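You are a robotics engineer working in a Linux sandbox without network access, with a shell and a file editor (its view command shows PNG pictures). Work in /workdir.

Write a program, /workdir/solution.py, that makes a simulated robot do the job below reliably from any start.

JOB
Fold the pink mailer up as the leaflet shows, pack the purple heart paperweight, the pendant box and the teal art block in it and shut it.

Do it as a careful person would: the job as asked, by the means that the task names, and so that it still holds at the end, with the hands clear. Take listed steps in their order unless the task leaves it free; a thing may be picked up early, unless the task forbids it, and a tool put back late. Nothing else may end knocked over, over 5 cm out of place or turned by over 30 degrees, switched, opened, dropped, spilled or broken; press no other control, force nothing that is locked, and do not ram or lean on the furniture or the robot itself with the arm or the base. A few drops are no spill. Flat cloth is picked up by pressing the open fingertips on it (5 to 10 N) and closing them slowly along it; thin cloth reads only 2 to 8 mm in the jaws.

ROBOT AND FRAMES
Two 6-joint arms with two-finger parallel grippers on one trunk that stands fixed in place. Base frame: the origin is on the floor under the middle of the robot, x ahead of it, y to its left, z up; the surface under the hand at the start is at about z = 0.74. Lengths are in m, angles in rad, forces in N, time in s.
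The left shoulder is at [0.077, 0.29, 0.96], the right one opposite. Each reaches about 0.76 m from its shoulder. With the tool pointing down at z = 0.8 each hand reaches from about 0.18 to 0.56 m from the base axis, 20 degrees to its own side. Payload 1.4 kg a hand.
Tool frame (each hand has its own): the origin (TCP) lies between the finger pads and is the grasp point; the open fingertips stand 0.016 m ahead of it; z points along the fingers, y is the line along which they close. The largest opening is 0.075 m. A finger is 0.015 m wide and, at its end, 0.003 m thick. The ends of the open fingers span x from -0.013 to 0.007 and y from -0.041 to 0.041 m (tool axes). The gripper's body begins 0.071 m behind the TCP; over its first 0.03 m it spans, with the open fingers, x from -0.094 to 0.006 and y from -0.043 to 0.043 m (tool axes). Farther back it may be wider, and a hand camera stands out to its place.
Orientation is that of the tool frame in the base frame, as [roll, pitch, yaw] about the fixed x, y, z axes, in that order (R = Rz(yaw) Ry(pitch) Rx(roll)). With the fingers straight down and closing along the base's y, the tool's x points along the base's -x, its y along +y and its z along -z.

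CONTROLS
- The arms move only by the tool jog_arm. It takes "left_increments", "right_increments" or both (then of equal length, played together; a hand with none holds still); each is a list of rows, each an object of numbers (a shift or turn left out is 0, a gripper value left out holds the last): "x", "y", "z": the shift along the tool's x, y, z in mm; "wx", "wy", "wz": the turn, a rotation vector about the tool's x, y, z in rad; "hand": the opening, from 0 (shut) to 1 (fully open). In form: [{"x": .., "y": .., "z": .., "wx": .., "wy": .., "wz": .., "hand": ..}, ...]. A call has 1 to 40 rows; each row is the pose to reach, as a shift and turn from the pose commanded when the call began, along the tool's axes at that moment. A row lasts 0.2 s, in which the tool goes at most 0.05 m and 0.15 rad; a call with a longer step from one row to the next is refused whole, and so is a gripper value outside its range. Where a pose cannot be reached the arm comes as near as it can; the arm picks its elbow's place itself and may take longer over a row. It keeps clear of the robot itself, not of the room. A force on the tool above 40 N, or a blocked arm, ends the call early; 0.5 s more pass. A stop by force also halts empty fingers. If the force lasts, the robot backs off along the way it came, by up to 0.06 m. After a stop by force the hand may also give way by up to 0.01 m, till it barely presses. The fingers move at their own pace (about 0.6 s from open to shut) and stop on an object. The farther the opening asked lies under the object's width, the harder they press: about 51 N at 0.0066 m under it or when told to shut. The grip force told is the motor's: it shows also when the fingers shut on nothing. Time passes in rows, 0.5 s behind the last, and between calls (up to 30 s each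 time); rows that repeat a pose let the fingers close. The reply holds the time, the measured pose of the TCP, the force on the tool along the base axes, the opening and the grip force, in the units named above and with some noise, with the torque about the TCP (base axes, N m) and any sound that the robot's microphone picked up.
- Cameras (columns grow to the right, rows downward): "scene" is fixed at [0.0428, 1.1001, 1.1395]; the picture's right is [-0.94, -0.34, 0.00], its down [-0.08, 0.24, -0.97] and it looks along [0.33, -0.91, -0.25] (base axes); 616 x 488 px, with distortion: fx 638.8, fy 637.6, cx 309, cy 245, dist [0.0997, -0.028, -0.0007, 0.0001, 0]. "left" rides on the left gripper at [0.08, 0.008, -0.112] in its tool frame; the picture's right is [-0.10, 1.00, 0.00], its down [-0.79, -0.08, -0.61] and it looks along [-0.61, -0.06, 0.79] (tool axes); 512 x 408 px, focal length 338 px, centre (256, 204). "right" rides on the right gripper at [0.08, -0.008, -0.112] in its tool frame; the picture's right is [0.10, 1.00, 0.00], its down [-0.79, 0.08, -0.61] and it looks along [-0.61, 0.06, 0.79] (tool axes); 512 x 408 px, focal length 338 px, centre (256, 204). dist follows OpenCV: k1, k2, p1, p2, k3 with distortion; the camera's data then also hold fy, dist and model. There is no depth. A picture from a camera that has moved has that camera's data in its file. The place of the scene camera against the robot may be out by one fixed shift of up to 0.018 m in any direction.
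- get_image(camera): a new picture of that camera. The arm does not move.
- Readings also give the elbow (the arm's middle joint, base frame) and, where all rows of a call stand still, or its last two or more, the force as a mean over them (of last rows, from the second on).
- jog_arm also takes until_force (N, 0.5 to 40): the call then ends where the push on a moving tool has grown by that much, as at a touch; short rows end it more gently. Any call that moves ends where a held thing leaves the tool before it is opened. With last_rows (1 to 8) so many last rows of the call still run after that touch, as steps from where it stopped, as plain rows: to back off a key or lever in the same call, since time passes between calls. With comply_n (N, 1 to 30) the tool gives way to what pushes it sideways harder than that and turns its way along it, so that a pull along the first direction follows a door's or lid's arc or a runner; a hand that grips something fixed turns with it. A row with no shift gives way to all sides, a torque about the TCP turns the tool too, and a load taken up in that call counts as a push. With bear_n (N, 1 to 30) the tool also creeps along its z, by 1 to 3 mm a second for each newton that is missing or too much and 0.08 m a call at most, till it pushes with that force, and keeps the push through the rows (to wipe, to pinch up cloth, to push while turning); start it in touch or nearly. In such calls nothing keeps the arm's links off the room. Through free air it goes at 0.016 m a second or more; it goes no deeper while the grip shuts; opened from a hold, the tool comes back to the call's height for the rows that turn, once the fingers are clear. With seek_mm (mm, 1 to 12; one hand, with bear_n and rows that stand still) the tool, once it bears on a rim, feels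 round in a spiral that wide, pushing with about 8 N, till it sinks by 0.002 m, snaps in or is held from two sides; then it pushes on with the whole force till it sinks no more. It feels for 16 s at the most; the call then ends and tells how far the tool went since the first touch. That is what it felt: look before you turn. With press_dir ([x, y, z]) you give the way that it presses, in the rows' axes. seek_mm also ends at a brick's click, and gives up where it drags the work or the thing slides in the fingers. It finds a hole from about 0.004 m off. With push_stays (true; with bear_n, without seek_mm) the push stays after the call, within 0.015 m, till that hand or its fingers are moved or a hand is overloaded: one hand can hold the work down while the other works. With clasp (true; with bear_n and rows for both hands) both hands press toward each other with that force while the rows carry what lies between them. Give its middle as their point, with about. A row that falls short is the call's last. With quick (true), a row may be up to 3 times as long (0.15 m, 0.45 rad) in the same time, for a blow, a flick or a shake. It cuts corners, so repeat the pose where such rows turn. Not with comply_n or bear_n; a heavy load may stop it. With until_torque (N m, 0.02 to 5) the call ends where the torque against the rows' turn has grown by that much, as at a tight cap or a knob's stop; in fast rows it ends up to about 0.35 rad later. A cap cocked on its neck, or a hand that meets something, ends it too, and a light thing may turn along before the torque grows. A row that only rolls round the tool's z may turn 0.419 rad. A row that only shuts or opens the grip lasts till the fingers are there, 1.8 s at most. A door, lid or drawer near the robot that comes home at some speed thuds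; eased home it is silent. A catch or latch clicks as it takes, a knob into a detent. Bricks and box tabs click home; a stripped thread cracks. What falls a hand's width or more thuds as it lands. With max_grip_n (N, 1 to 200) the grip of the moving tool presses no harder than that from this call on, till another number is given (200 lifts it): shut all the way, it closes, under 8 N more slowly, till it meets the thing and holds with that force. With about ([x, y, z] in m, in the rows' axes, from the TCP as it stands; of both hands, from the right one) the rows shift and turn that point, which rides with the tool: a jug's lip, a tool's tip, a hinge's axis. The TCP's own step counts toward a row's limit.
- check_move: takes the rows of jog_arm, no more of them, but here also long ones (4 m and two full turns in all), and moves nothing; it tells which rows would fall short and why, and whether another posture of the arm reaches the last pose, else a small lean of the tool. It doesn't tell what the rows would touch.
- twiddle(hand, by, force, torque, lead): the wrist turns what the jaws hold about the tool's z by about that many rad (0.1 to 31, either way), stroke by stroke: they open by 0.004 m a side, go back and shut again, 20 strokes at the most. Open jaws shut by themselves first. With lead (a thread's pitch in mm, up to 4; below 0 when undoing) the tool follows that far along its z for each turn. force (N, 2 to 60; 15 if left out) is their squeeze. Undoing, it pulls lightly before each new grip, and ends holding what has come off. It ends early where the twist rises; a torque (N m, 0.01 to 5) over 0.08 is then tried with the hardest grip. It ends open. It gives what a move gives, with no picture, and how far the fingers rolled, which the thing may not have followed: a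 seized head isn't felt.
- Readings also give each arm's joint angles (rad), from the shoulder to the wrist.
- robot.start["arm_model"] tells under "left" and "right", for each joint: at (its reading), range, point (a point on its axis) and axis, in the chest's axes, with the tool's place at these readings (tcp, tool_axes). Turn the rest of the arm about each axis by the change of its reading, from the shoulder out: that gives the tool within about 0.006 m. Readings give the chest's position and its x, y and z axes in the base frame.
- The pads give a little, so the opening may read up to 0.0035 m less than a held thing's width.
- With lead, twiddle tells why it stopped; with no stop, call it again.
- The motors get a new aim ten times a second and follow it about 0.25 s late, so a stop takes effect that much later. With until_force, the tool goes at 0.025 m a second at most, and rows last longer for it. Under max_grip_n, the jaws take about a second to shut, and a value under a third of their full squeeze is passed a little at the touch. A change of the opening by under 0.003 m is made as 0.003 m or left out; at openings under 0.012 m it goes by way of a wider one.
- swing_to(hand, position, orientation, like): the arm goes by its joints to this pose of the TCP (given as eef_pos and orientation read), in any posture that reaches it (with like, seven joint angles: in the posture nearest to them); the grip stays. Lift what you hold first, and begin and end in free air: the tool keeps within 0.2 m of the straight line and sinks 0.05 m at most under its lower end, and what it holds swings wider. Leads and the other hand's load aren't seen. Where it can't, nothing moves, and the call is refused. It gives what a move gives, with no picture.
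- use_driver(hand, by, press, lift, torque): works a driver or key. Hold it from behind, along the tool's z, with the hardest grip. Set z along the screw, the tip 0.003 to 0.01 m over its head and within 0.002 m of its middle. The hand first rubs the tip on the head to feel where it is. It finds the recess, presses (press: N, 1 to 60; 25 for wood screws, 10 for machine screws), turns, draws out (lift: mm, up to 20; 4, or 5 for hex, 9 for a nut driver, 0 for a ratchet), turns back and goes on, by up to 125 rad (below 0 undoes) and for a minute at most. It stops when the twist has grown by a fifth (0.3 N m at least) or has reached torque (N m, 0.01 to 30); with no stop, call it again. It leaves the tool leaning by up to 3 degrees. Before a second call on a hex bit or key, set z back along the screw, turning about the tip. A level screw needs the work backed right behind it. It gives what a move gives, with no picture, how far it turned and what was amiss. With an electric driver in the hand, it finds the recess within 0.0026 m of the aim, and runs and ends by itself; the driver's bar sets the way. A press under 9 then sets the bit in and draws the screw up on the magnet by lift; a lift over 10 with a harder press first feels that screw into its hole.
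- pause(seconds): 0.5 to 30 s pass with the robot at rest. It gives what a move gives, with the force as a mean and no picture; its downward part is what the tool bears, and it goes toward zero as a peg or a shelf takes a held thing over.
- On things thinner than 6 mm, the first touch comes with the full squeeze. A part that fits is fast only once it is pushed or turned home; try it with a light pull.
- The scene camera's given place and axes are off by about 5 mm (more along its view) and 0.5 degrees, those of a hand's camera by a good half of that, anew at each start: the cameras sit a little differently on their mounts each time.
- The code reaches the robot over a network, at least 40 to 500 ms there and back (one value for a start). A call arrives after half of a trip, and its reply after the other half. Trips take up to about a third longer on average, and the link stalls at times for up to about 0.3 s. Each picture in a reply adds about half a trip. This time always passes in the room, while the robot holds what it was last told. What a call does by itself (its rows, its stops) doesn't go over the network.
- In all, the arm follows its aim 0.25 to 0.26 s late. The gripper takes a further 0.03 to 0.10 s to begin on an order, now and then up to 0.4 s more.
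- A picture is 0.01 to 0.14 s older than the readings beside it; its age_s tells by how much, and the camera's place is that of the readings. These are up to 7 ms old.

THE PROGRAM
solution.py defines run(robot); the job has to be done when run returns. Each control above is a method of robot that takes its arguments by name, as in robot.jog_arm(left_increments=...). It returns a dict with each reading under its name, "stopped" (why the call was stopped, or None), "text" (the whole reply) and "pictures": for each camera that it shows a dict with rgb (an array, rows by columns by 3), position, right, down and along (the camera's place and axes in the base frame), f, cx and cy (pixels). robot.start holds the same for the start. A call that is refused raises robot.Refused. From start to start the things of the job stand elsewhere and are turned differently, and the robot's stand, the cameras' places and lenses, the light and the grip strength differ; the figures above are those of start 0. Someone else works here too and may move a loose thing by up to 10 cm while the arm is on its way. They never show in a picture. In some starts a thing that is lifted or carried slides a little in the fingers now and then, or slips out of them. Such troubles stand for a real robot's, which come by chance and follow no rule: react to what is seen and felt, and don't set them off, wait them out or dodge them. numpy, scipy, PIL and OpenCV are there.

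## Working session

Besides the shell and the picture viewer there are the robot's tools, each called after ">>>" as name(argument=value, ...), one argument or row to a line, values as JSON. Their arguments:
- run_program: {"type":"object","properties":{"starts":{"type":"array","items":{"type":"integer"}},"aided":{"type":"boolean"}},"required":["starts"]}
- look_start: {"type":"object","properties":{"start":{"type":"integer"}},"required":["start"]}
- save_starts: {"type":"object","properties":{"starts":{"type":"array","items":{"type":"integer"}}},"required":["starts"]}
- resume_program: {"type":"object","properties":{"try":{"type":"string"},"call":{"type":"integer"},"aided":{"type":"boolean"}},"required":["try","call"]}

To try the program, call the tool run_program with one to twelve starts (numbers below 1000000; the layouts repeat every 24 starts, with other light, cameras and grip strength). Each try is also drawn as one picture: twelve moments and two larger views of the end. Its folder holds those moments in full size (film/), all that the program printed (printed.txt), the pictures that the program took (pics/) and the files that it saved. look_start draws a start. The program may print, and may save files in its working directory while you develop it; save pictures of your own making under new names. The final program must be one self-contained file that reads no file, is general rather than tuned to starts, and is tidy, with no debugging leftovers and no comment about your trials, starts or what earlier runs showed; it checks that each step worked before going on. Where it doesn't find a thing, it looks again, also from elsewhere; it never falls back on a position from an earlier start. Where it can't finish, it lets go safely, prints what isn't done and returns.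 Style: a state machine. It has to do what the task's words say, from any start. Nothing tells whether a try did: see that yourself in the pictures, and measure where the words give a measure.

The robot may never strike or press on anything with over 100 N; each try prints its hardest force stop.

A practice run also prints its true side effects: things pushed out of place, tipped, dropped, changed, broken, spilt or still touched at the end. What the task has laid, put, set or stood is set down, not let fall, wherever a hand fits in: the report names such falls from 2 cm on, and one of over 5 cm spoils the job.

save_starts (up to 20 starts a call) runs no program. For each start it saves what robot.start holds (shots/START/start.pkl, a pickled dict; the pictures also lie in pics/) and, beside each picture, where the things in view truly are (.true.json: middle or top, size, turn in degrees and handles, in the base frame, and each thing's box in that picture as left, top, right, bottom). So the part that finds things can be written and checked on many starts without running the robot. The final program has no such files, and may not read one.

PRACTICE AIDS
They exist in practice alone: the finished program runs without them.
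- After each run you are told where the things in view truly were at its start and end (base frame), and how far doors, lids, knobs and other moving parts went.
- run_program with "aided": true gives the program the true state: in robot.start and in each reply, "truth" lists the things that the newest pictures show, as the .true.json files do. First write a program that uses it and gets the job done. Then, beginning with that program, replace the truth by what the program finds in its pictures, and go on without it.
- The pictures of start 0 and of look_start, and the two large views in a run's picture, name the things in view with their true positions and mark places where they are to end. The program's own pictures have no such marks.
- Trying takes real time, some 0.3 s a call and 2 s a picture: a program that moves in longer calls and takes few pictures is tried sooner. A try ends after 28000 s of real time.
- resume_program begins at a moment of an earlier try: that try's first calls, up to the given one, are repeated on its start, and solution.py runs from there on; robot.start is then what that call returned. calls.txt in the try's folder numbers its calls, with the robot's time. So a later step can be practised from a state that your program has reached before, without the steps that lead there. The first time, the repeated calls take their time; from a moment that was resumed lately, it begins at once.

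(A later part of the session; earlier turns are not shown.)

```bash
cd /workdir && cat s/hand.py s/lid.py s/rest.py s/card.py
```

```text
UP = np.array([0, 0, 1.])
X, Y = np.eye(3)[:2]
TIP = np.array([.003, 0, .016])
FULL_GAP = .075


def mm(*values):
    return np.array(values, float) / 1000


def shift(vector):
    return pose(p=vector)


def hand_pose(point, pointing, closing, on=TIP):
    """Tool pose whose fingers point and close as given, with the tool's point `on` at `point`."""
    z = unit(pointing)
    y = unit(np.asarray(closing, float) - z * (z @ closing))
    R = np.array([np.cross(y, z), y, z]).T
    return pose(R, np.asarray(point) - R @ on)


def drawn_back(T, distance):
    return T @ shift([0, 0, -distance])


def lean(towards, degrees):
    """The direction that leans from straight down towards a level direction."""
    return np.cos(degrees * DEG) * -UP + np.sin(degrees * DEG) * unit([*towards[:2], 0])


def sweep(first, last, step):
    return np.linspace(first, last, int(abs(last - first) / step) + 2)


def park_pose(sign):
    return pose(DOWN, [.26, -sign * .36, .98])


def rest_pose(sign):
    """Where a hand waits and looks at the work place."""
    heading = unit([-sign, .8, 0])
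    return on_table(*WORK_PLACE) @ hand_pose(mm(sign * 165, -70, 215), lean(heading, 10), np.cross(UP, heading))


class Room:
    frame = np.eye(4)


ROOM = Room()


class Hand:
    """One hand, moved about in the frame of a thing. Its sign is that of the mailer's x on its side."""

    def __init__(self, rig, side, thing):
        self.rig, self.side, self.arm, self.thing = rig, side, rig[side], thing
        self.sign, self.tag = (1, 'R') if side == 'right' else (-1, 'L')

    @property
    def goal(self):
        """The pose to which the hand was last sent."""
        return inv(self.thing.frame) @ self.arm.goal

    def where(self, on=TIP):
        return apply(inv(self.thing.frame) @ self.arm.loaded(), on)

    def rows(self, poses, gaps=None, pushes=(0, 0, 0)):
        """Rows through these poses; the joints are led on by as much as they give under the pushes."""
        frame, q, rows = self.thing.frame, self.arm.aim_q, []
        hands = np.broadcast_to(self.arm.hand if gaps is None else np.divide(gaps, FULL_GAP), len(poses))
        for T, hand, push in zip(poses, hands, np.broadcast_to(pushes, (len(poses), 3))):
            q, short = self.arm.solve(frame @ T, q)
            if short > .004:
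                raise Failure(f'the {self.side} hand cannot reach {np.round((frame @ T)[:3, 3], 3)}')
            rows.append((q + self.arm.give(q, frame[:3, :3] @ push), float(hand), frame @ T))
        return rows

    def follow(self, poses, gaps=None, pushes=(0, 0, 0), **options):
        self.rig.play({self.side: self.rows(poses, gaps, pushes)}, **options)

    def line(self, *goals, speed=.16):
        """Poses, one for each row, along straight lines through the goals."""
        poses = [self.goal]
        for B in goals:
            A = poses[-1]
            seconds = max(np.linalg.norm(B[:3, 3] - A[:3, 3]) / speed, np.linalg.norm(rotvec(A[:3, :3].T @ B[:3, :3])) / .6)
            count = max(1, int(np.ceil(seconds / .2)))
            poses += [blend(A, B, (k + 1) / count) for k in range(count)]
        return poses

    def go(self, *goals, gap=None, speed=.16):
        self.follow(self.line(*goals, speed=speed), gap)

    def swing(self, T, slack=.004):
        """Go through free air to this pose, or to within `slack` of it."""
        q, short = self.arm.solve(self.thing.frame @ T, self.arm.chain.at)
        if short > slack:
            raise Failure(f'the {self.side} hand cannot reach {np.round((self.thing.frame @ T)[:3, 3], 3)}')
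        if np.abs(q - self.arm.aim_q).max() > .005:
            self.rig.swing(self.side, np.clip(q, *(self.arm.chain.range + [.02, -.02]).T))

    def park(self):
        self.swing(inv(self.thing.frame) @ park_pose(self.sign))

    def rest(self):
        self.go(inv(self.thing.frame) @ rest_pose(self.sign), gap=FULL_GAP)

    def look(self):
        return View(self.rig.robot.get_image(camera=self.side)['pictures'][self.side], self.arm)

    def grip(self, gap, force=200):
        self.rig.play({self.side: [(self.arm.aim_q, gap / FULL_GAP, self.arm.goal)] * 2}, max_grip_n=force)

    def press(self, T, force, aside=(0, 0, 0), gap=0.):
        """Set the fingertips down at T and bear on it with this force, then push aside as well."""
        self.go(shift(.03 * UP) @ T, shift(.006 * UP) @ T, gap=gap)
        push = .7 * force
        self.follow([shift(.003 * UP) @ T] + [T] * 4, pushes=np.outer([0, .2, .6, 1, 1], -push * UP))
        push += np.clip(.7 * (force - self.arm.force[2]), -.4 * force, .4 * force)
        self.follow([T] * 3, pushes=np.outer([.4, .8, 1], aside) - push * UP)

    def pinch(self, T, gap=.035, force=45, approach=.06):
        """Take hold of card at T."""
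        self.go(drawn_back(T, approach), gap=gap)
        self.go(T, speed=.09)
        self.grip(0, force)
        if not .0012 < self.arm.gap < .013:
            raise Failure(f'the {self.side} hand did not get hold of the card')

    def let_go(self, gap=.03, back=.06):
        self.grip(gap)
        self.go(drawn_back(self.goal, back))

    def free(self):
        """Stop pushing, wherever the hand is, let go and draw back."""
        here = inv(self.thing.frame) @ self.arm.loaded()
        self.follow([here] * 2)
        if .001 < self.arm.gap < .02:
            self.grip(self.arm.gap + .02)
        if self.where()[2] < .17:
            self.go(drawn_back(here, .07))


class Closer(Folder):
    """The moves that shut the folded mailer. One hand bears on a side wall meanwhile."""

    def wing(self, hand):
        """Turn a wing in with the wrist, then squeeze it against the lid so that its crease sets."""
        name, h = 'wing' + hand.tag, hand.sign

        def on_wing(angle):
            return self.mailer.panel(name, {name: angle}) @ hand_pose(mm(h * 103, 167.4, 1.5), [-h * np.sin(55 * DEG), -np.cos(55 * DEG), 0], h * UP)

        def astride(x, y):
            return self.mailer.panel('lid') @ hand_pose(mm(h * x, 155, 53 - y), [-h * np.sin(62 * DEG), -np.cos(62 * DEG), 0], h * UP)

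        with self.borne_on(self.other(hand)):
            first = self.mailer.angles[name]
            if first < 45:
                hand.go(shift(mm(0, -40, 0)) @ drawn_back(on_wing(first), .075), gap=.037)
                hand.pinch(on_wing(first), .037, 30)
                hand.follow([on_wing(a) for a in np.r_[sweep(first, 108, 7), 108, sweep(108, 60, 8)]])
                hand.let_go(.022, .04)
            hand.go(shift(mm(0, 0, 10)) @ astride(135, 10), astride(115, 41), gap=.036)
            hand.go(astride(48, 41), speed=.06)
            hand.follow([astride(48, y) for y in (43, 45, 47, 47)], 0., max_grip_n=12)
            self.rig.pause(3)
            hand.follow([astride(48, y) for y in (45, 43, 41, 41)], .036)
            hand.go(astride(130, 41), speed=.08)
            hand.go(astride(150, 0))

    def crease_tuck(self):
        """Take the tuck flap by its edge and turn it forward with the wrist, while the lid leans back."""
        def at(angles):
            return self.mailer.panel('tuck', dict(zip(('lid', 'tuck'), angles))) @ hand_pose(
                mm(-25, 238, 1.5), [np.cos(48 * DEG), -np.sin(48 * DEG), 0], -UP)

        first, most, last = (self.mailer.angles['lid'], self.mailer.angles['tuck']), (-38, 116), (4, 70)
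        with self.borne_on(self.right):
            self.left.pinch(at(first), .04, 30, .05)
            self.left.follow([at(angles) for angles in np.linspace(first, most, 18)])
            self.rig.pause(10)
            self.left.follow([at(angles) for angles in np.linspace(most, last, 7)])
            self.left.let_go(.024, .05)
            self.left.rest()

    def shut(self):
        """Straddle the tuck flap's crease: one finger bends the flap in behind the front wall, the other presses the lid home."""
        def tips(lid, tuck):
            return [tip_on(name, self.mailer, 0, y, 0, {'lid': lid, 'tuck': tuck}) for name, y in (('lid', 182), ('tuck', 238))]

        def at(point, finger, slope, gap):
            turn = rot(X * slope)
            return hand_pose(point, turn @ lean(X, 45), turn @ Y, TIP + [0, finger * gap / 2, 0])

        def leading(angles):
            on_lid, on_tuck = tips(*angles)
            span = on_lid - on_tuck
            slope, gap = max(np.arctan2(span[2], span[1]), -15 * DEG), np.linalg.norm(span)
            levers = [(tips(*(angles + step))[1] - on_tuck)[1:] / DEG for step in np.eye(2)]
            moments = np.clip((angles - first) / 35, 0, 1) * [.17, .13]
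            return at(on_tuck, -1, slope, gap), gap, np.r_[0, np.linalg.solve(levers, moments)]

        hand = self.left
        first = lid, tuck = np.array([self.mailer.angles['lid'], self.mailer.angles['tuck']])
        stops = [first, (np.clip(lid + 4, 30, 48), tuck + 6), (47, max(tuck + 8, 88)), (50, 104), (52, 114), (61, 113), (68, 108)]
        poses, gaps, pushes = zip(*[leading(angles) for a, b in zip(stops, stops[1:]) for angles in np.linspace(a, b, 6, endpoint=False)])
        lids = np.r_[68, 68, 69, np.linspace(70, 91, 8)]
        opening = np.interp(lids, [68, 76], [gaps[-1] + .006, .068])
        with self.borne_on(self.right, .065, -8):
            hand.go(shift(.045 * UP) @ poses[0], shift(.006 * UP) @ poses[0], gap=gaps[0])
            hand.follow(poses, gaps, pushes, max_grip_n=12)
            hand.follow([at(tips(a, 90)[0], 1, np.interp(a, [68, 80], [30, 8]) * DEG, gap) for a, gap in zip(lids, opening)], opening, -4 * UP)
            hand.follow([hand.goal] * 3, pushes=-6 * UP)
            hand.go(drawn_back(hand.goal, .09))
            hand.rest()


DRAG_POINTS = mm(*[(x * sign, y, 3) for x, y in ((0, -85), (105, -75), (60, -80), (120, 0), (105, 78), (50, 80), (98, 160), (0, 160)) for sign in (1, -1)])


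def handiness(frame, pair):
    """How well the left and the right hand can bear on these two points of the blank."""
    left, right = apply(frame, pair)
    beyond = sum(max(.33 - x, x - .5, 0) + max(sign * y - .04, 0) for (x, y, _), sign in ((left, -1), (right, 1)))
    return min(left[1] - right[1], .2) - 2 * beyond - .2 * np.linalg.norm(np.mean(pair, 0) - mm(0, 45, 3))


def drag(rig, mailer, press=9.):
    """Slide the flat blank towards the work place, with a fingertip of each hand on it."""
    place = mailer.place + mailer.astray / np.ceil(abs(mailer.astray[2]) / (50 * DEG) + 1e-9)
    first, last = mailer.frame, on_table(*place)
    points = max(product(DRAG_POINTS, repeat=2), key=lambda pair: min(handiness(blend(first, last, s), pair) for s in (0, .5, 1)))
    hands = [Hand(rig, side, ROOM) for side in SIDES]
    ways = [[hand_pose(apply(blend(first, last, s), point), lean([.6, hand.sign, 0], 12), Y) for s in np.linspace(0, 1, 14)] for hand, point in zip(hands, points)]
    pushes = [press * (.65 * unit(way[-1][:3, 3] - way[0][:3, 3] + 1e-6) - UP) for way in ways]

    def both(rows):
        rig.play({hand.side: rows(hand, way, push) for hand, way, push in zip(hands, ways, pushes)})

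    for hand, way in zip(hands, ways):
        hand.swing(shift(.06 * UP) @ way[0])
    both(lambda hand, way, _: hand.rows(hand.line(shift(.006 * UP) @ way[0]), 0.))
    both(lambda hand, way, _: hand.rows([shift(.003 * UP) @ way[0], way[0], way[0]], pushes=np.outer([0, -.5, -1], press * UP)))
    both(lambda hand, way, push: hand.rows(way, pushes=push))
    for _ in range(2):
        for hand, way, push in zip(hands, ways, pushes):
            aside = (push + 150 * (apply(way[-1], TIP) - hand.where()))[:2]
            push[:2] = aside * min(1, .8 * press / np.linalg.norm(aside))
        both(lambda hand, way, push: hand.rows([way[-1]] * 2, pushes=push))
    both(lambda hand, way, _: hand.rows([way[-1]] + hand.line(shift(.08 * UP) @ way[-1])))
    mailer.place = place


# The mailer's frame: origin under the middle of its floor, x along the long side, y towards the lid.
THICK = .003
HALF_X, HALF_Y, WALL = .0882, .0515, .058


def mirrored(points):
    return [(-x, y) for x, y in reversed(points)]


def build_panels():
    """For each panel: its parent, a point on its crease, the crease's axis and its outline in the flat blank (mm)."""
    def whole(half):
        return half + mirrored(half)

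    ear = [(85, 53.8), (126.5, 54.3), (131.3, 58.5), (131, 93.2), (108, 106.5), (85, 107.8)]
    panels = {
        'floor': (None, (0, 0), (1, 0), whole([(88.2, -51.5), (88.2, 51.5)])),
        'front': ('floor', (0, -51.5), (-1, 0), whole([(.1, -99.5), (6.2, -101.5), (9.6, -105.5), (10.5, -110), (85, -110), (85, -51.5)])),
        'back': ('floor', (0, 51.5), (1, 0), whole([(85, 51.5), (85, 109.4)])),
        'lid': ('back', (0, 109.4), (1, 0), whole([(77, 109.4), (77, 208.5)])),
        'tuck': ('lid', (0, 208.5), (1, 0), whole([(73.4, 208.5), (73.3, 243), (71.2, 248.9), (68.2, 253.4), (61.6, 258.8), (56, 261.7)]))}
    for tag, g in (('R', 1), ('L', -1)):
        side = {
            'front ear': ('front', 85, [(x, -y) for x, y in reversed(ear)]),
            'back ear': ('back', 85, ear),
            'outer': ('floor', 88.2, [(88.2, -53.3), (146.4, -53.3), (146.4, 53.3), (88.2, 53.3)]),
            'top': ('outer' + tag, 146.4, [(146.4, -49.2), (153.2, -49.2), (153.2, 49.2), (146.4, 49.2)]),
            'inner': ('top' + tag, 153.2, [(153.2, -49.2), (210.5, -46.2), (210.5, 46.2), (153.2, 49.2)]),
            'wing': ('lid', 77, [(77, 111.5), (88.6, 114), (100.3, 121.3), (110.5, 131.7), (119.3, 143.5), (125.6, 154.7), (125.5, 186.7), (77, 203.5)])}
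        for name, (parent, x, outline) in side.items():
            panels[name + tag] = (parent, (g * x, 0), (0, -g), outline if g > 0 else mirrored(outline))
    return {name: (parent, np.array([*point, 1.5]) / 1000, np.array([*axis, 0.]), np.array(outline) / 1000)
            for name, (parent, point, axis, outline) in panels.items()}


PANELS = build_panels()
CREASES = list(PANELS)[1:]


def panel_poses(angles):
    """Where each panel of the flat blank has gone, in the mailer's frame (angles in degrees)."""
    poses = {None: np.eye(4)}
    for name, (parent, point, axis, _) in PANELS.items():
        poses[name] = poses[parent] @ hinge(point, axis, angles.get(name, 0.) * DEG)
    return poses


def flat_rim(step=.004):
    """Points on the rim of the flat blank, with their outward normals."""
    outlines = [panel[3].astype('f4') for panel in PANELS.values()]
    points, normals = [], []
    for outline in outlines:
        for a, b in zip(outline, np.roll(outline, -1, 0)):
            count = int(np.linalg.norm(b - a) / step + .5)
            normal = unit([b[1] - a[1], a[0] - b[0]])
            for p in a + (np.arange(count)[:, None] + .5) / max(count, 1) * (b - a):
                probe = tuple((p + .004 * normal).tolist())
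                if all(cv2.pointPolygonTest(o, probe, True) < -.002 for o in outlines):
                    points.append([*p, THICK])
                    normals.append([*normal, 0])
    return np.array(points), np.array(normals)


RIM, RIM_NORMAL = flat_rim()


def on_table(x, y, yaw):
    return pose(rot([0, 0, yaw]), [x, y, TABLE])


def place_of(T):
    return np.array([T[0, 3], T[1, 3], bearing(T[:3, 0])])


def rolled(tag):
    """Angles of the creases about a side wall that is rolled over the ears."""
    return {'outer' + tag: 90, 'top' + tag: 81, 'inner' + tag: 98, 'front ear' + tag: 90, 'back ear' + tag: 90, 'front': 90, 'back': 90}


OPEN_BOX = rolled('L') | rolled('R')
WORK_PLACE = np.array([.412, 0, -90 * DEG])


class Mailer:
    """What is known of the mailer: its place (x, y, yaw) and the angles of its creases (degrees)."""

    def __init__(self, place, angles=None, tipped=0.):
        self.place, self.tipped = np.array(place, float), tipped
        self.angles = dict.fromkeys(PANELS, 0.) | (angles or {})

    @property
    def frame(self):
        return on_table(*self.place)

    @property
    def astray(self):
        """The shift and turn that would bring it to the work place."""
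        x, y, yaw = WORK_PLACE - self.place
        return np.array([x, y, wrapped(yaw)])

    @property
    def is_box(self):
        return self.angles['outerL'] > 70

    def panel(self, name, angles=None):
        """Pose of a panel in the mailer's frame, with some creases at other angles."""
        return panel_poses(self.angles | (angles or {}))[name]

    def poses(self):
        """Poses of all panels in the base frame."""
        tipped = hinge([0, HALF_Y, 0], [-1, 0, 0], self.tipped * DEG)
        return self.frame @ tipped @ np.array(list(panel_poses(self.angles).values())[1:])
```

```bash
cd /workdir && cat s/pack.py
```

```text
# Balls (x, y, z, radius) that stand for the open gripper and its camera.
BODY = mm(*[(x, sign * y, z, r) for x, y, z, r in ((0, 40, 11, 6), (-15, 48, -15, 20), (-25, 52, -55, 28), (-70, 52, -60, 26)) for sign in (1, -1)],
          (40, 0, -112, 10), (88, 0, -116, 20), (-44, 0, -120, 35))
# From where a hand looks over the table: ahead, to its own side, the bearing of its camera and its lean.
OUTLOOKS = ((.27, .22, 0, 0), (.42, .17, 0, 14), (.3, .33, 20, 4), (.27, .05, 0, 0))
Move = namedtuple('Move', 'hand grasp goal')


def paint(image, points):
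    """Mark the hull of these points on the table's grid."""
    cells = np.round((np.asarray(points)[:, :2] - GRID[0, 0, :2]) / CELL).astype('i4')
    cv2.fillConvexPoly(image, cv2.convexHull(cells), 1)


def room_beside(marked):
    """How far each cell of the table's grid is from the marked ones."""
    return cv2.distanceTransform((marked == 0).astype('u1'), cv2.DIST_L2, 5) * CELL


class Packer:
    """Finds the things to be packed, moves them out of the way of the folding, and puts them into the mailer."""

    def __init__(self, rig, mailer, items):
        self.rig, self.mailer, self.items = rig, mailer, items
        self.hands = [Hand(rig, side, ROOM) for side in SIDES]
        self.table = np.zeros(GRID.shape[:2], 'f4')

    def lost(self):
        return [item for item in self.items if item.frame is None]

    def search(self):
        """Look into the mailer and then over the whole table for the things, and note where the table is bare."""
        for hand in self.hands * self.mailer.is_box:
            view = self.peek(hand)
            for item in self.lost():
                item.find([view], self.mailer, .45)
            if not self.lost():
                return
        views = []
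        for hand in self.hands:
            hand.park()
        for hand in self.hands:
            for ahead, aside, turn, tilt in OUTLOOKS:
                heading = rot(-hand.sign * turn * DEG * UP) @ X
                hand.swing(hand_pose([ahead, -hand.sign * aside, TABLE + .24], lean(heading, tilt), np.cross(UP, heading)), .03)
                views.append(hand.look())
            hand.park()
        self.table += sum(view.from_above((view.blue - .5) * (view.free() & ~view.pink)) for view in views)
        for item in self.items:
            if not item.packed:
                item.find(views, self.mailer, .4)

    def peek(self, hand):
        """A view of the floor of the folded mailer."""
        hand.go(self.mailer.frame @ hand_pose(mm(hand.sign * 100, -15, 215), -UP, -hand.sign * Y), gap=FULL_GAP)
        view = hand.look()
        hand.rest()
        return view

    def work_room(self):
        """How far each cell of the table is from where the blank and the hands will sweep."""
        swept = np.zeros(self.table.shape, 'u1')
        for share in np.linspace(0, 1, 16):
            for slab in SLABS:
                paint(swept, apply(on_table(*(self.mailer.place + share * self.mailer.astray)), slab))
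        paint(swept, apply(on_table(*WORK_PLACE), [(*corner, 0) for corner in rectangle(290, 45, -10)]))
        return room_beside(swept)

    def in_the_way(self, item):
        return sample(self.work_room(), (item.frame[:2, 3] - GRID[0, 0, :2])[None] / CELL, 1.)[0] < .048

    def clearance(self, item, T, mailer):
        """How far the open gripper at T stays from the mailer and the other things."""
        solids = [(frame, slab, THICK) for frame, slab in zip(mailer.poses(), SLABS)]
        solids += [(other.frame, np.vstack(other.parts), Item.HEIGHT) for other in self.items if other is not item and other.frame is not None]
        least = np.inf
        for frame, corners, height in solids:
            outline = cv2.convexHull(corners[:, :2].astype('f4'))
            for (x, y, z), radius in zip(apply(inv(frame) @ T, BODY[:, :3]), BODY[:, 3]):
                least = min(least, np.hypot(min(cv2.pointPolygonTest(outline, (x, y), True), 0), max(z - height, -z, 0)) - radius)
        return least

    def strain(self, hand, item, frame, grasp, mailer):
        """How awkward this grasp is with the thing at that pose: 0 at best, infinite if it cannot be done."""
        T = frame @ grasp.pose
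        camera = apply(T, BODY[-2, :3])
        outward = bearing(T[:3, 3] - hand.arm.chain.point[0])
        if abs(wrapped(bearing(frame[:3, :3] @ grasp.heading) - outward)) > 75 * DEG or camera[0] < .21 and camera[2] < TABLE + .09:
            return np.inf
        if np.linalg.norm(camera - hand.arm.chain.point[0]) > .56:
            return np.inf
        q, short = hand.arm.solve(T, hand.arm.chain.at)
        margin = np.abs(q[:, None] - hand.arm.chain.range).min() / DEG
        clearance = self.clearance(item, T, mailer)
        if short > .001 or margin < 6 or clearance < -.005:
            return np.inf
        return max(0, 1 - margin / 30) + max(0, 1 - clearance / .015) + abs(grasp.tilt - 24) / 40

    def packing_move(self, item, frame):
        """The best move that takes the thing from this pose to its slot in the mailer, or None."""
        slot, moves, hand = item.slot, [], self.hands[int(frame[1, 3] < 0)]
        box = self.mailer if self.mailer.is_box else Mailer(WORK_PLACE, OPEN_BOX)
        for grasp in item.grasps([slot.tilt]):
            if grasp.width == item.size.max():
                off_centre = apply(grasp.pose, TIP) @ grasp.heading
                goal = box.frame @ pose(rot(UP * (90 * DEG - bearing(grasp.heading))), mm(slot.x, slot.y, 3) - off_centre / 2 * Y)
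                moves.append((self.strain(hand, item, frame, grasp, box), Move(hand, grasp, goal)))
        strain, move = min(moves, key=lambda entry: entry[0])
        return move if strain < np.inf else None

    def bare_spots(self, item):
        """Places on the table where the thing is out of the way, and how much room each has to spare."""
        bare = cv2.morphologyEx((self.table > 0).astype('u1'), cv2.MORPH_CLOSE, (ring(0, .06) > 0).astype('u1'))
        others = np.zeros_like(bare)
        for other in self.items:
            if other is not item and other.frame is not None and not other.packed:
                paint(others, apply(other.frame, np.vstack(other.parts)))
        room = np.min([self.work_room() - .056, room_beside(1 - bare) - .042, room_beside(others) - .056], 0)[::2, ::2]
        return GRID[::2, ::2][room > 0], room[room > 0]

    def clearing_move(self, item):
        """A move that takes the thing to a bare spot, if possible to one from which it can be packed, or None."""
        def handiest(hand, tilt):
            return min(((self.strain(hand, item, item.frame, grasp, self.mailer), hand, grasp) for grasp in item.grasps([tilt])), key=lambda hold: hold[0])

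        spots, room = self.bare_spots(item)
        second_best = None
        for strain, hand, grasp in sorted((handiest(hand, tilt) for hand in self.hands for tilt in (24, 12, 45)), key=lambda hold: hold[0]):
            shoulder = hand.arm.chain.point[0]
            away = np.linalg.norm((spots - shoulder)[:, :2], axis=1)
            order = np.argsort(np.abs(away - (.55 if item.slot.tilt > 30 else .36)) + .3 * np.abs(spots[:, 1] - item.frame[1, 3]) - 3 * np.minimum(room, .012))
            for spot, turn in product(spots[order][:90:3] if strain < np.inf else [], (0, 25, -25, 50, -50)):
                goal = on_table(*spot[:2], bearing(spot - shoulder) + turn * DEG - bearing(grasp.heading))
                if self.strain(hand, item, goal, grasp, self.mailer) < 2:
                    if self.packing_move(item, goal):
                        return Move(hand, grasp, goal)
                    second_best = second_best or Move(hand, grasp, goal)
        return second_best

    def reach_for(self, item, plan):
        """Bring a hand up to the thing, and plan anew for as long as it is not where it was thought to be."""
        for _ in range(3):
            move, expected = plan(), item.frame
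            if move is None:
                raise Failure(f'no way to move the {item.name}')
            ready = drawn_back(expected @ move.grasp.pose, .07)
            for hand in self.hands:
                hand.park()
            move.hand.swing(shift(.08 * UP) @ ready, .02)
            move.hand.go(ready, gap=FULL_GAP)
            if not item.find([move.hand.look()], self.mailer, .5):
                item.frame = None
                raise Failure(f'the {item.name} is not where it was')
            if np.linalg.norm(item.frame[:3, 3] - expected[:3, 3]) < .015:
                turns = [abs(wrapped(bearing(item.frame[:3, :3] @ grasp.heading) - bearing(expected[:3, :3] @ move.grasp.heading))) if
                         grasp.width == move.grasp.width else np.inf for grasp in item.grasps([move.grasp.tilt])]
                grasp = list(item.grasps([move.grasp.tilt]))[np.argmin(turns)]
                if min(turns) < 15 * DEG:
                    return Move(move.hand, grasp, move.goal @ pose(rot(UP * (bearing(move.grasp.heading) - bearing(grasp.heading)))))
            move.hand.go(shift(.08 * UP) @ move.hand.goal)
        raise Failure(f'the {item.name} does not stay in its place')

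    def carry(self, item, move, way, slide=0.):
        """Pick the thing up, take it through the poses of the way and set it down at the move's goal."""
        hand, grasp, start = move.hand, move.grasp, item.frame @ move.grasp.pose
        way = [shift(.024 * UP) @ start] + [T @ grasp.pose for T in way]
        T, ahead = move.goal @ grasp.pose, slide * (move.goal[:3, :3] @ grasp.heading)
        hand.go(drawn_back(start, .04), start, speed=.08)
        hand.grip(0, 45)
        item.frame = None
        if abs(hand.arm.gap - grasp.width) > .006:
            self.release(hand, FULL_GAP)
            raise Failure(f'the fingers did not close on the {item.name}')
        try:
            hand.go(*way, speed=.12)
            hand.go(shift(.022 * UP) @ T, speed=.08)
        except Slipped:
            raise
        except Failure:
            hand.go(*way[::-1], start, speed=.1)
            self.release(hand, FULL_GAP)
            raise
        with suppress(Failure):  # it is let go where it meets something
            hand.follow(hand.line(shift(.002 * UP) @ T, shift(.002 * UP + ahead) @ T, speed=.025), until_force=12)
            hand.go(shift(-.002 * UP + ahead) @ T)
        self.release(hand, grasp.width + .007)

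    def release(self, hand, gap):
        hand.grip(gap)
        hand.go(drawn_back(hand.goal, .03), speed=.06)
        hand.go(drawn_back(hand.goal, .08))

    def set_aside(self, item):
        move = self.reach_for(item, lambda: self.clearing_move(item))
        way = self.way_round(item.frame, move.goal) if self.mailer.angles['front'] > 20 else []
        self.carry(item, move, way + [shift(.024 * UP) @ move.goal])
        move.hand.grip(FULL_GAP)
        item.find([move.hand.look()], self.mailer, .5)
        move.hand.go(shift(.06 * UP) @ move.hand.goal)
        move.hand.park()

    def way_round(self, first, last):
        """Poses of a thing on its way from one pose to another, past the side of the upright lid and over the walls."""
        first, last = (inv(self.mailer.frame) @ T for T in (first, last))

        def outside(T):
            x, y, _ = T[:3, 3]
            wide = np.copysign(max(abs(x), .225), x)
            return [(x, y, .03), (wide, y, .04), (wide, min(y, -.035), .074)] if y > .03 or abs(x) > .2 else [(x, y, .074)]

        if first[0, 3] * last[0, 3] > 0 and min(abs(first[0, 3]), abs(last[0, 3])) > .11:
            points = outside(first)[:2] + outside(last)[:2][::-1]
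        else:
            points = outside(first) + ([(last[0, 3], -.035, .074)] if abs(last[0, 3]) < HALF_X else outside(last)[::-1])
        return [self.mailer.frame @ pose(blend(first, last, min(k / 2, 1))[:3, :3], point) for k, point in enumerate(points)]

    def pack(self, item):
        if self.packing_move(item, item.frame) is None:
            self.set_aside(item)
        else:
            move = self.reach_for(item, lambda: self.packing_move(item, item.frame))
            inward = self.mailer.frame[:3, :3] @ mm(0, np.clip(item.slot.y, -17, 10) - item.slot.y, 71)
            self.carry(item, move, self.way_round(item.frame, move.goal) + [shift(inward) @ move.goal], item.slot.slide / 1000)
```

```bash
cd /workdir && cat tr.sh; cat s/dev.py 2>/dev/null | head -5; ls; cat mk.py; ./tr.sh 073 3 | head -60
```

```text
#!/bin/bash
# tr.sh run start [from-mark-regex to-mark-regex]
f=runs/$(printf %03d $1)_start$2/trace.txt
if [ -z "$3" ]; then grep -E 'MARK|BELIEF|STOP|heard|SEQ|survey' $f | sed -E 's/ +/ /g' | cut -c1-200; else
awk "/MARK $3/{p=1} p{print} p&&/MARK ${4:-zzz}/{if(n++>0||\"$3\"!=\"${4:-zzz}\")exit}" $f | grep -v 'inspect.look | $\|pause | $' | sed -E 's/right_back_ear\.|raise_back_wall\.|<lambda>\.|lock_side\.|side_wall\.|front_ear\.|stand_up\.//g; s/ +/ /g' | cut -c1-${W:-170}; fi
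build.py
d
ds.py
geo.py
ld.py
lib.py
mk.py
mock.py
old
pics
py
runs
s
shots
show.py
solution.py
src
start0
tmp
tools_log.py
tools_mont.py
tr.sh
#!/usr/bin/env python3
# mk.py exp [run mark]   |  mk.py final
import sys, glob, pickle, base64, os
ORDER=['kin','arm','card','hand','vision','calib','track','items','rest','fold','lid','pack','job']
s=''.join(open(f'/workdir/s/{p}.py').read() for p in ORDER if os.path.exists(f'/workdir/s/{p}.py'))
open('/workdir/lib.py','w').write(s)
if sys.argv[1]=='lib': sys.exit()
if sys.argv[1]!='final':
    s+=open('/workdir/d/dev0.py').read()
    if len(sys.argv)>2:
        r=sys.argv[2]; d=sorted(glob.glob(f'/workdir/runs/{int(r):03d}_*' if r.isdigit() else f'/workdir/runs/{r}*'))[0]; m=pickle.load(open(d+'/marks.pkl','rb'))[sys.argv[3]]
        s+=f"\nRESUME = {base64.b64encode(pickle.dumps(m))!r}\n"; print('resume',os.path.basename(d),m['n'])
    else: s+="\nRESUME = None\n"
    s+=open(f'/workdir/d/{sys.argv[1]}.py').read().replace('@STOP@',os.environ.get('STOP','')).replace('FILM = False','FILM = '+os.environ.get('FILM','False'))
compile(s,'solution.py','exec'); open('/workdir/solution.py','w').write(s)grep: runs/059_start3/trace.txt: No such file or directory
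```

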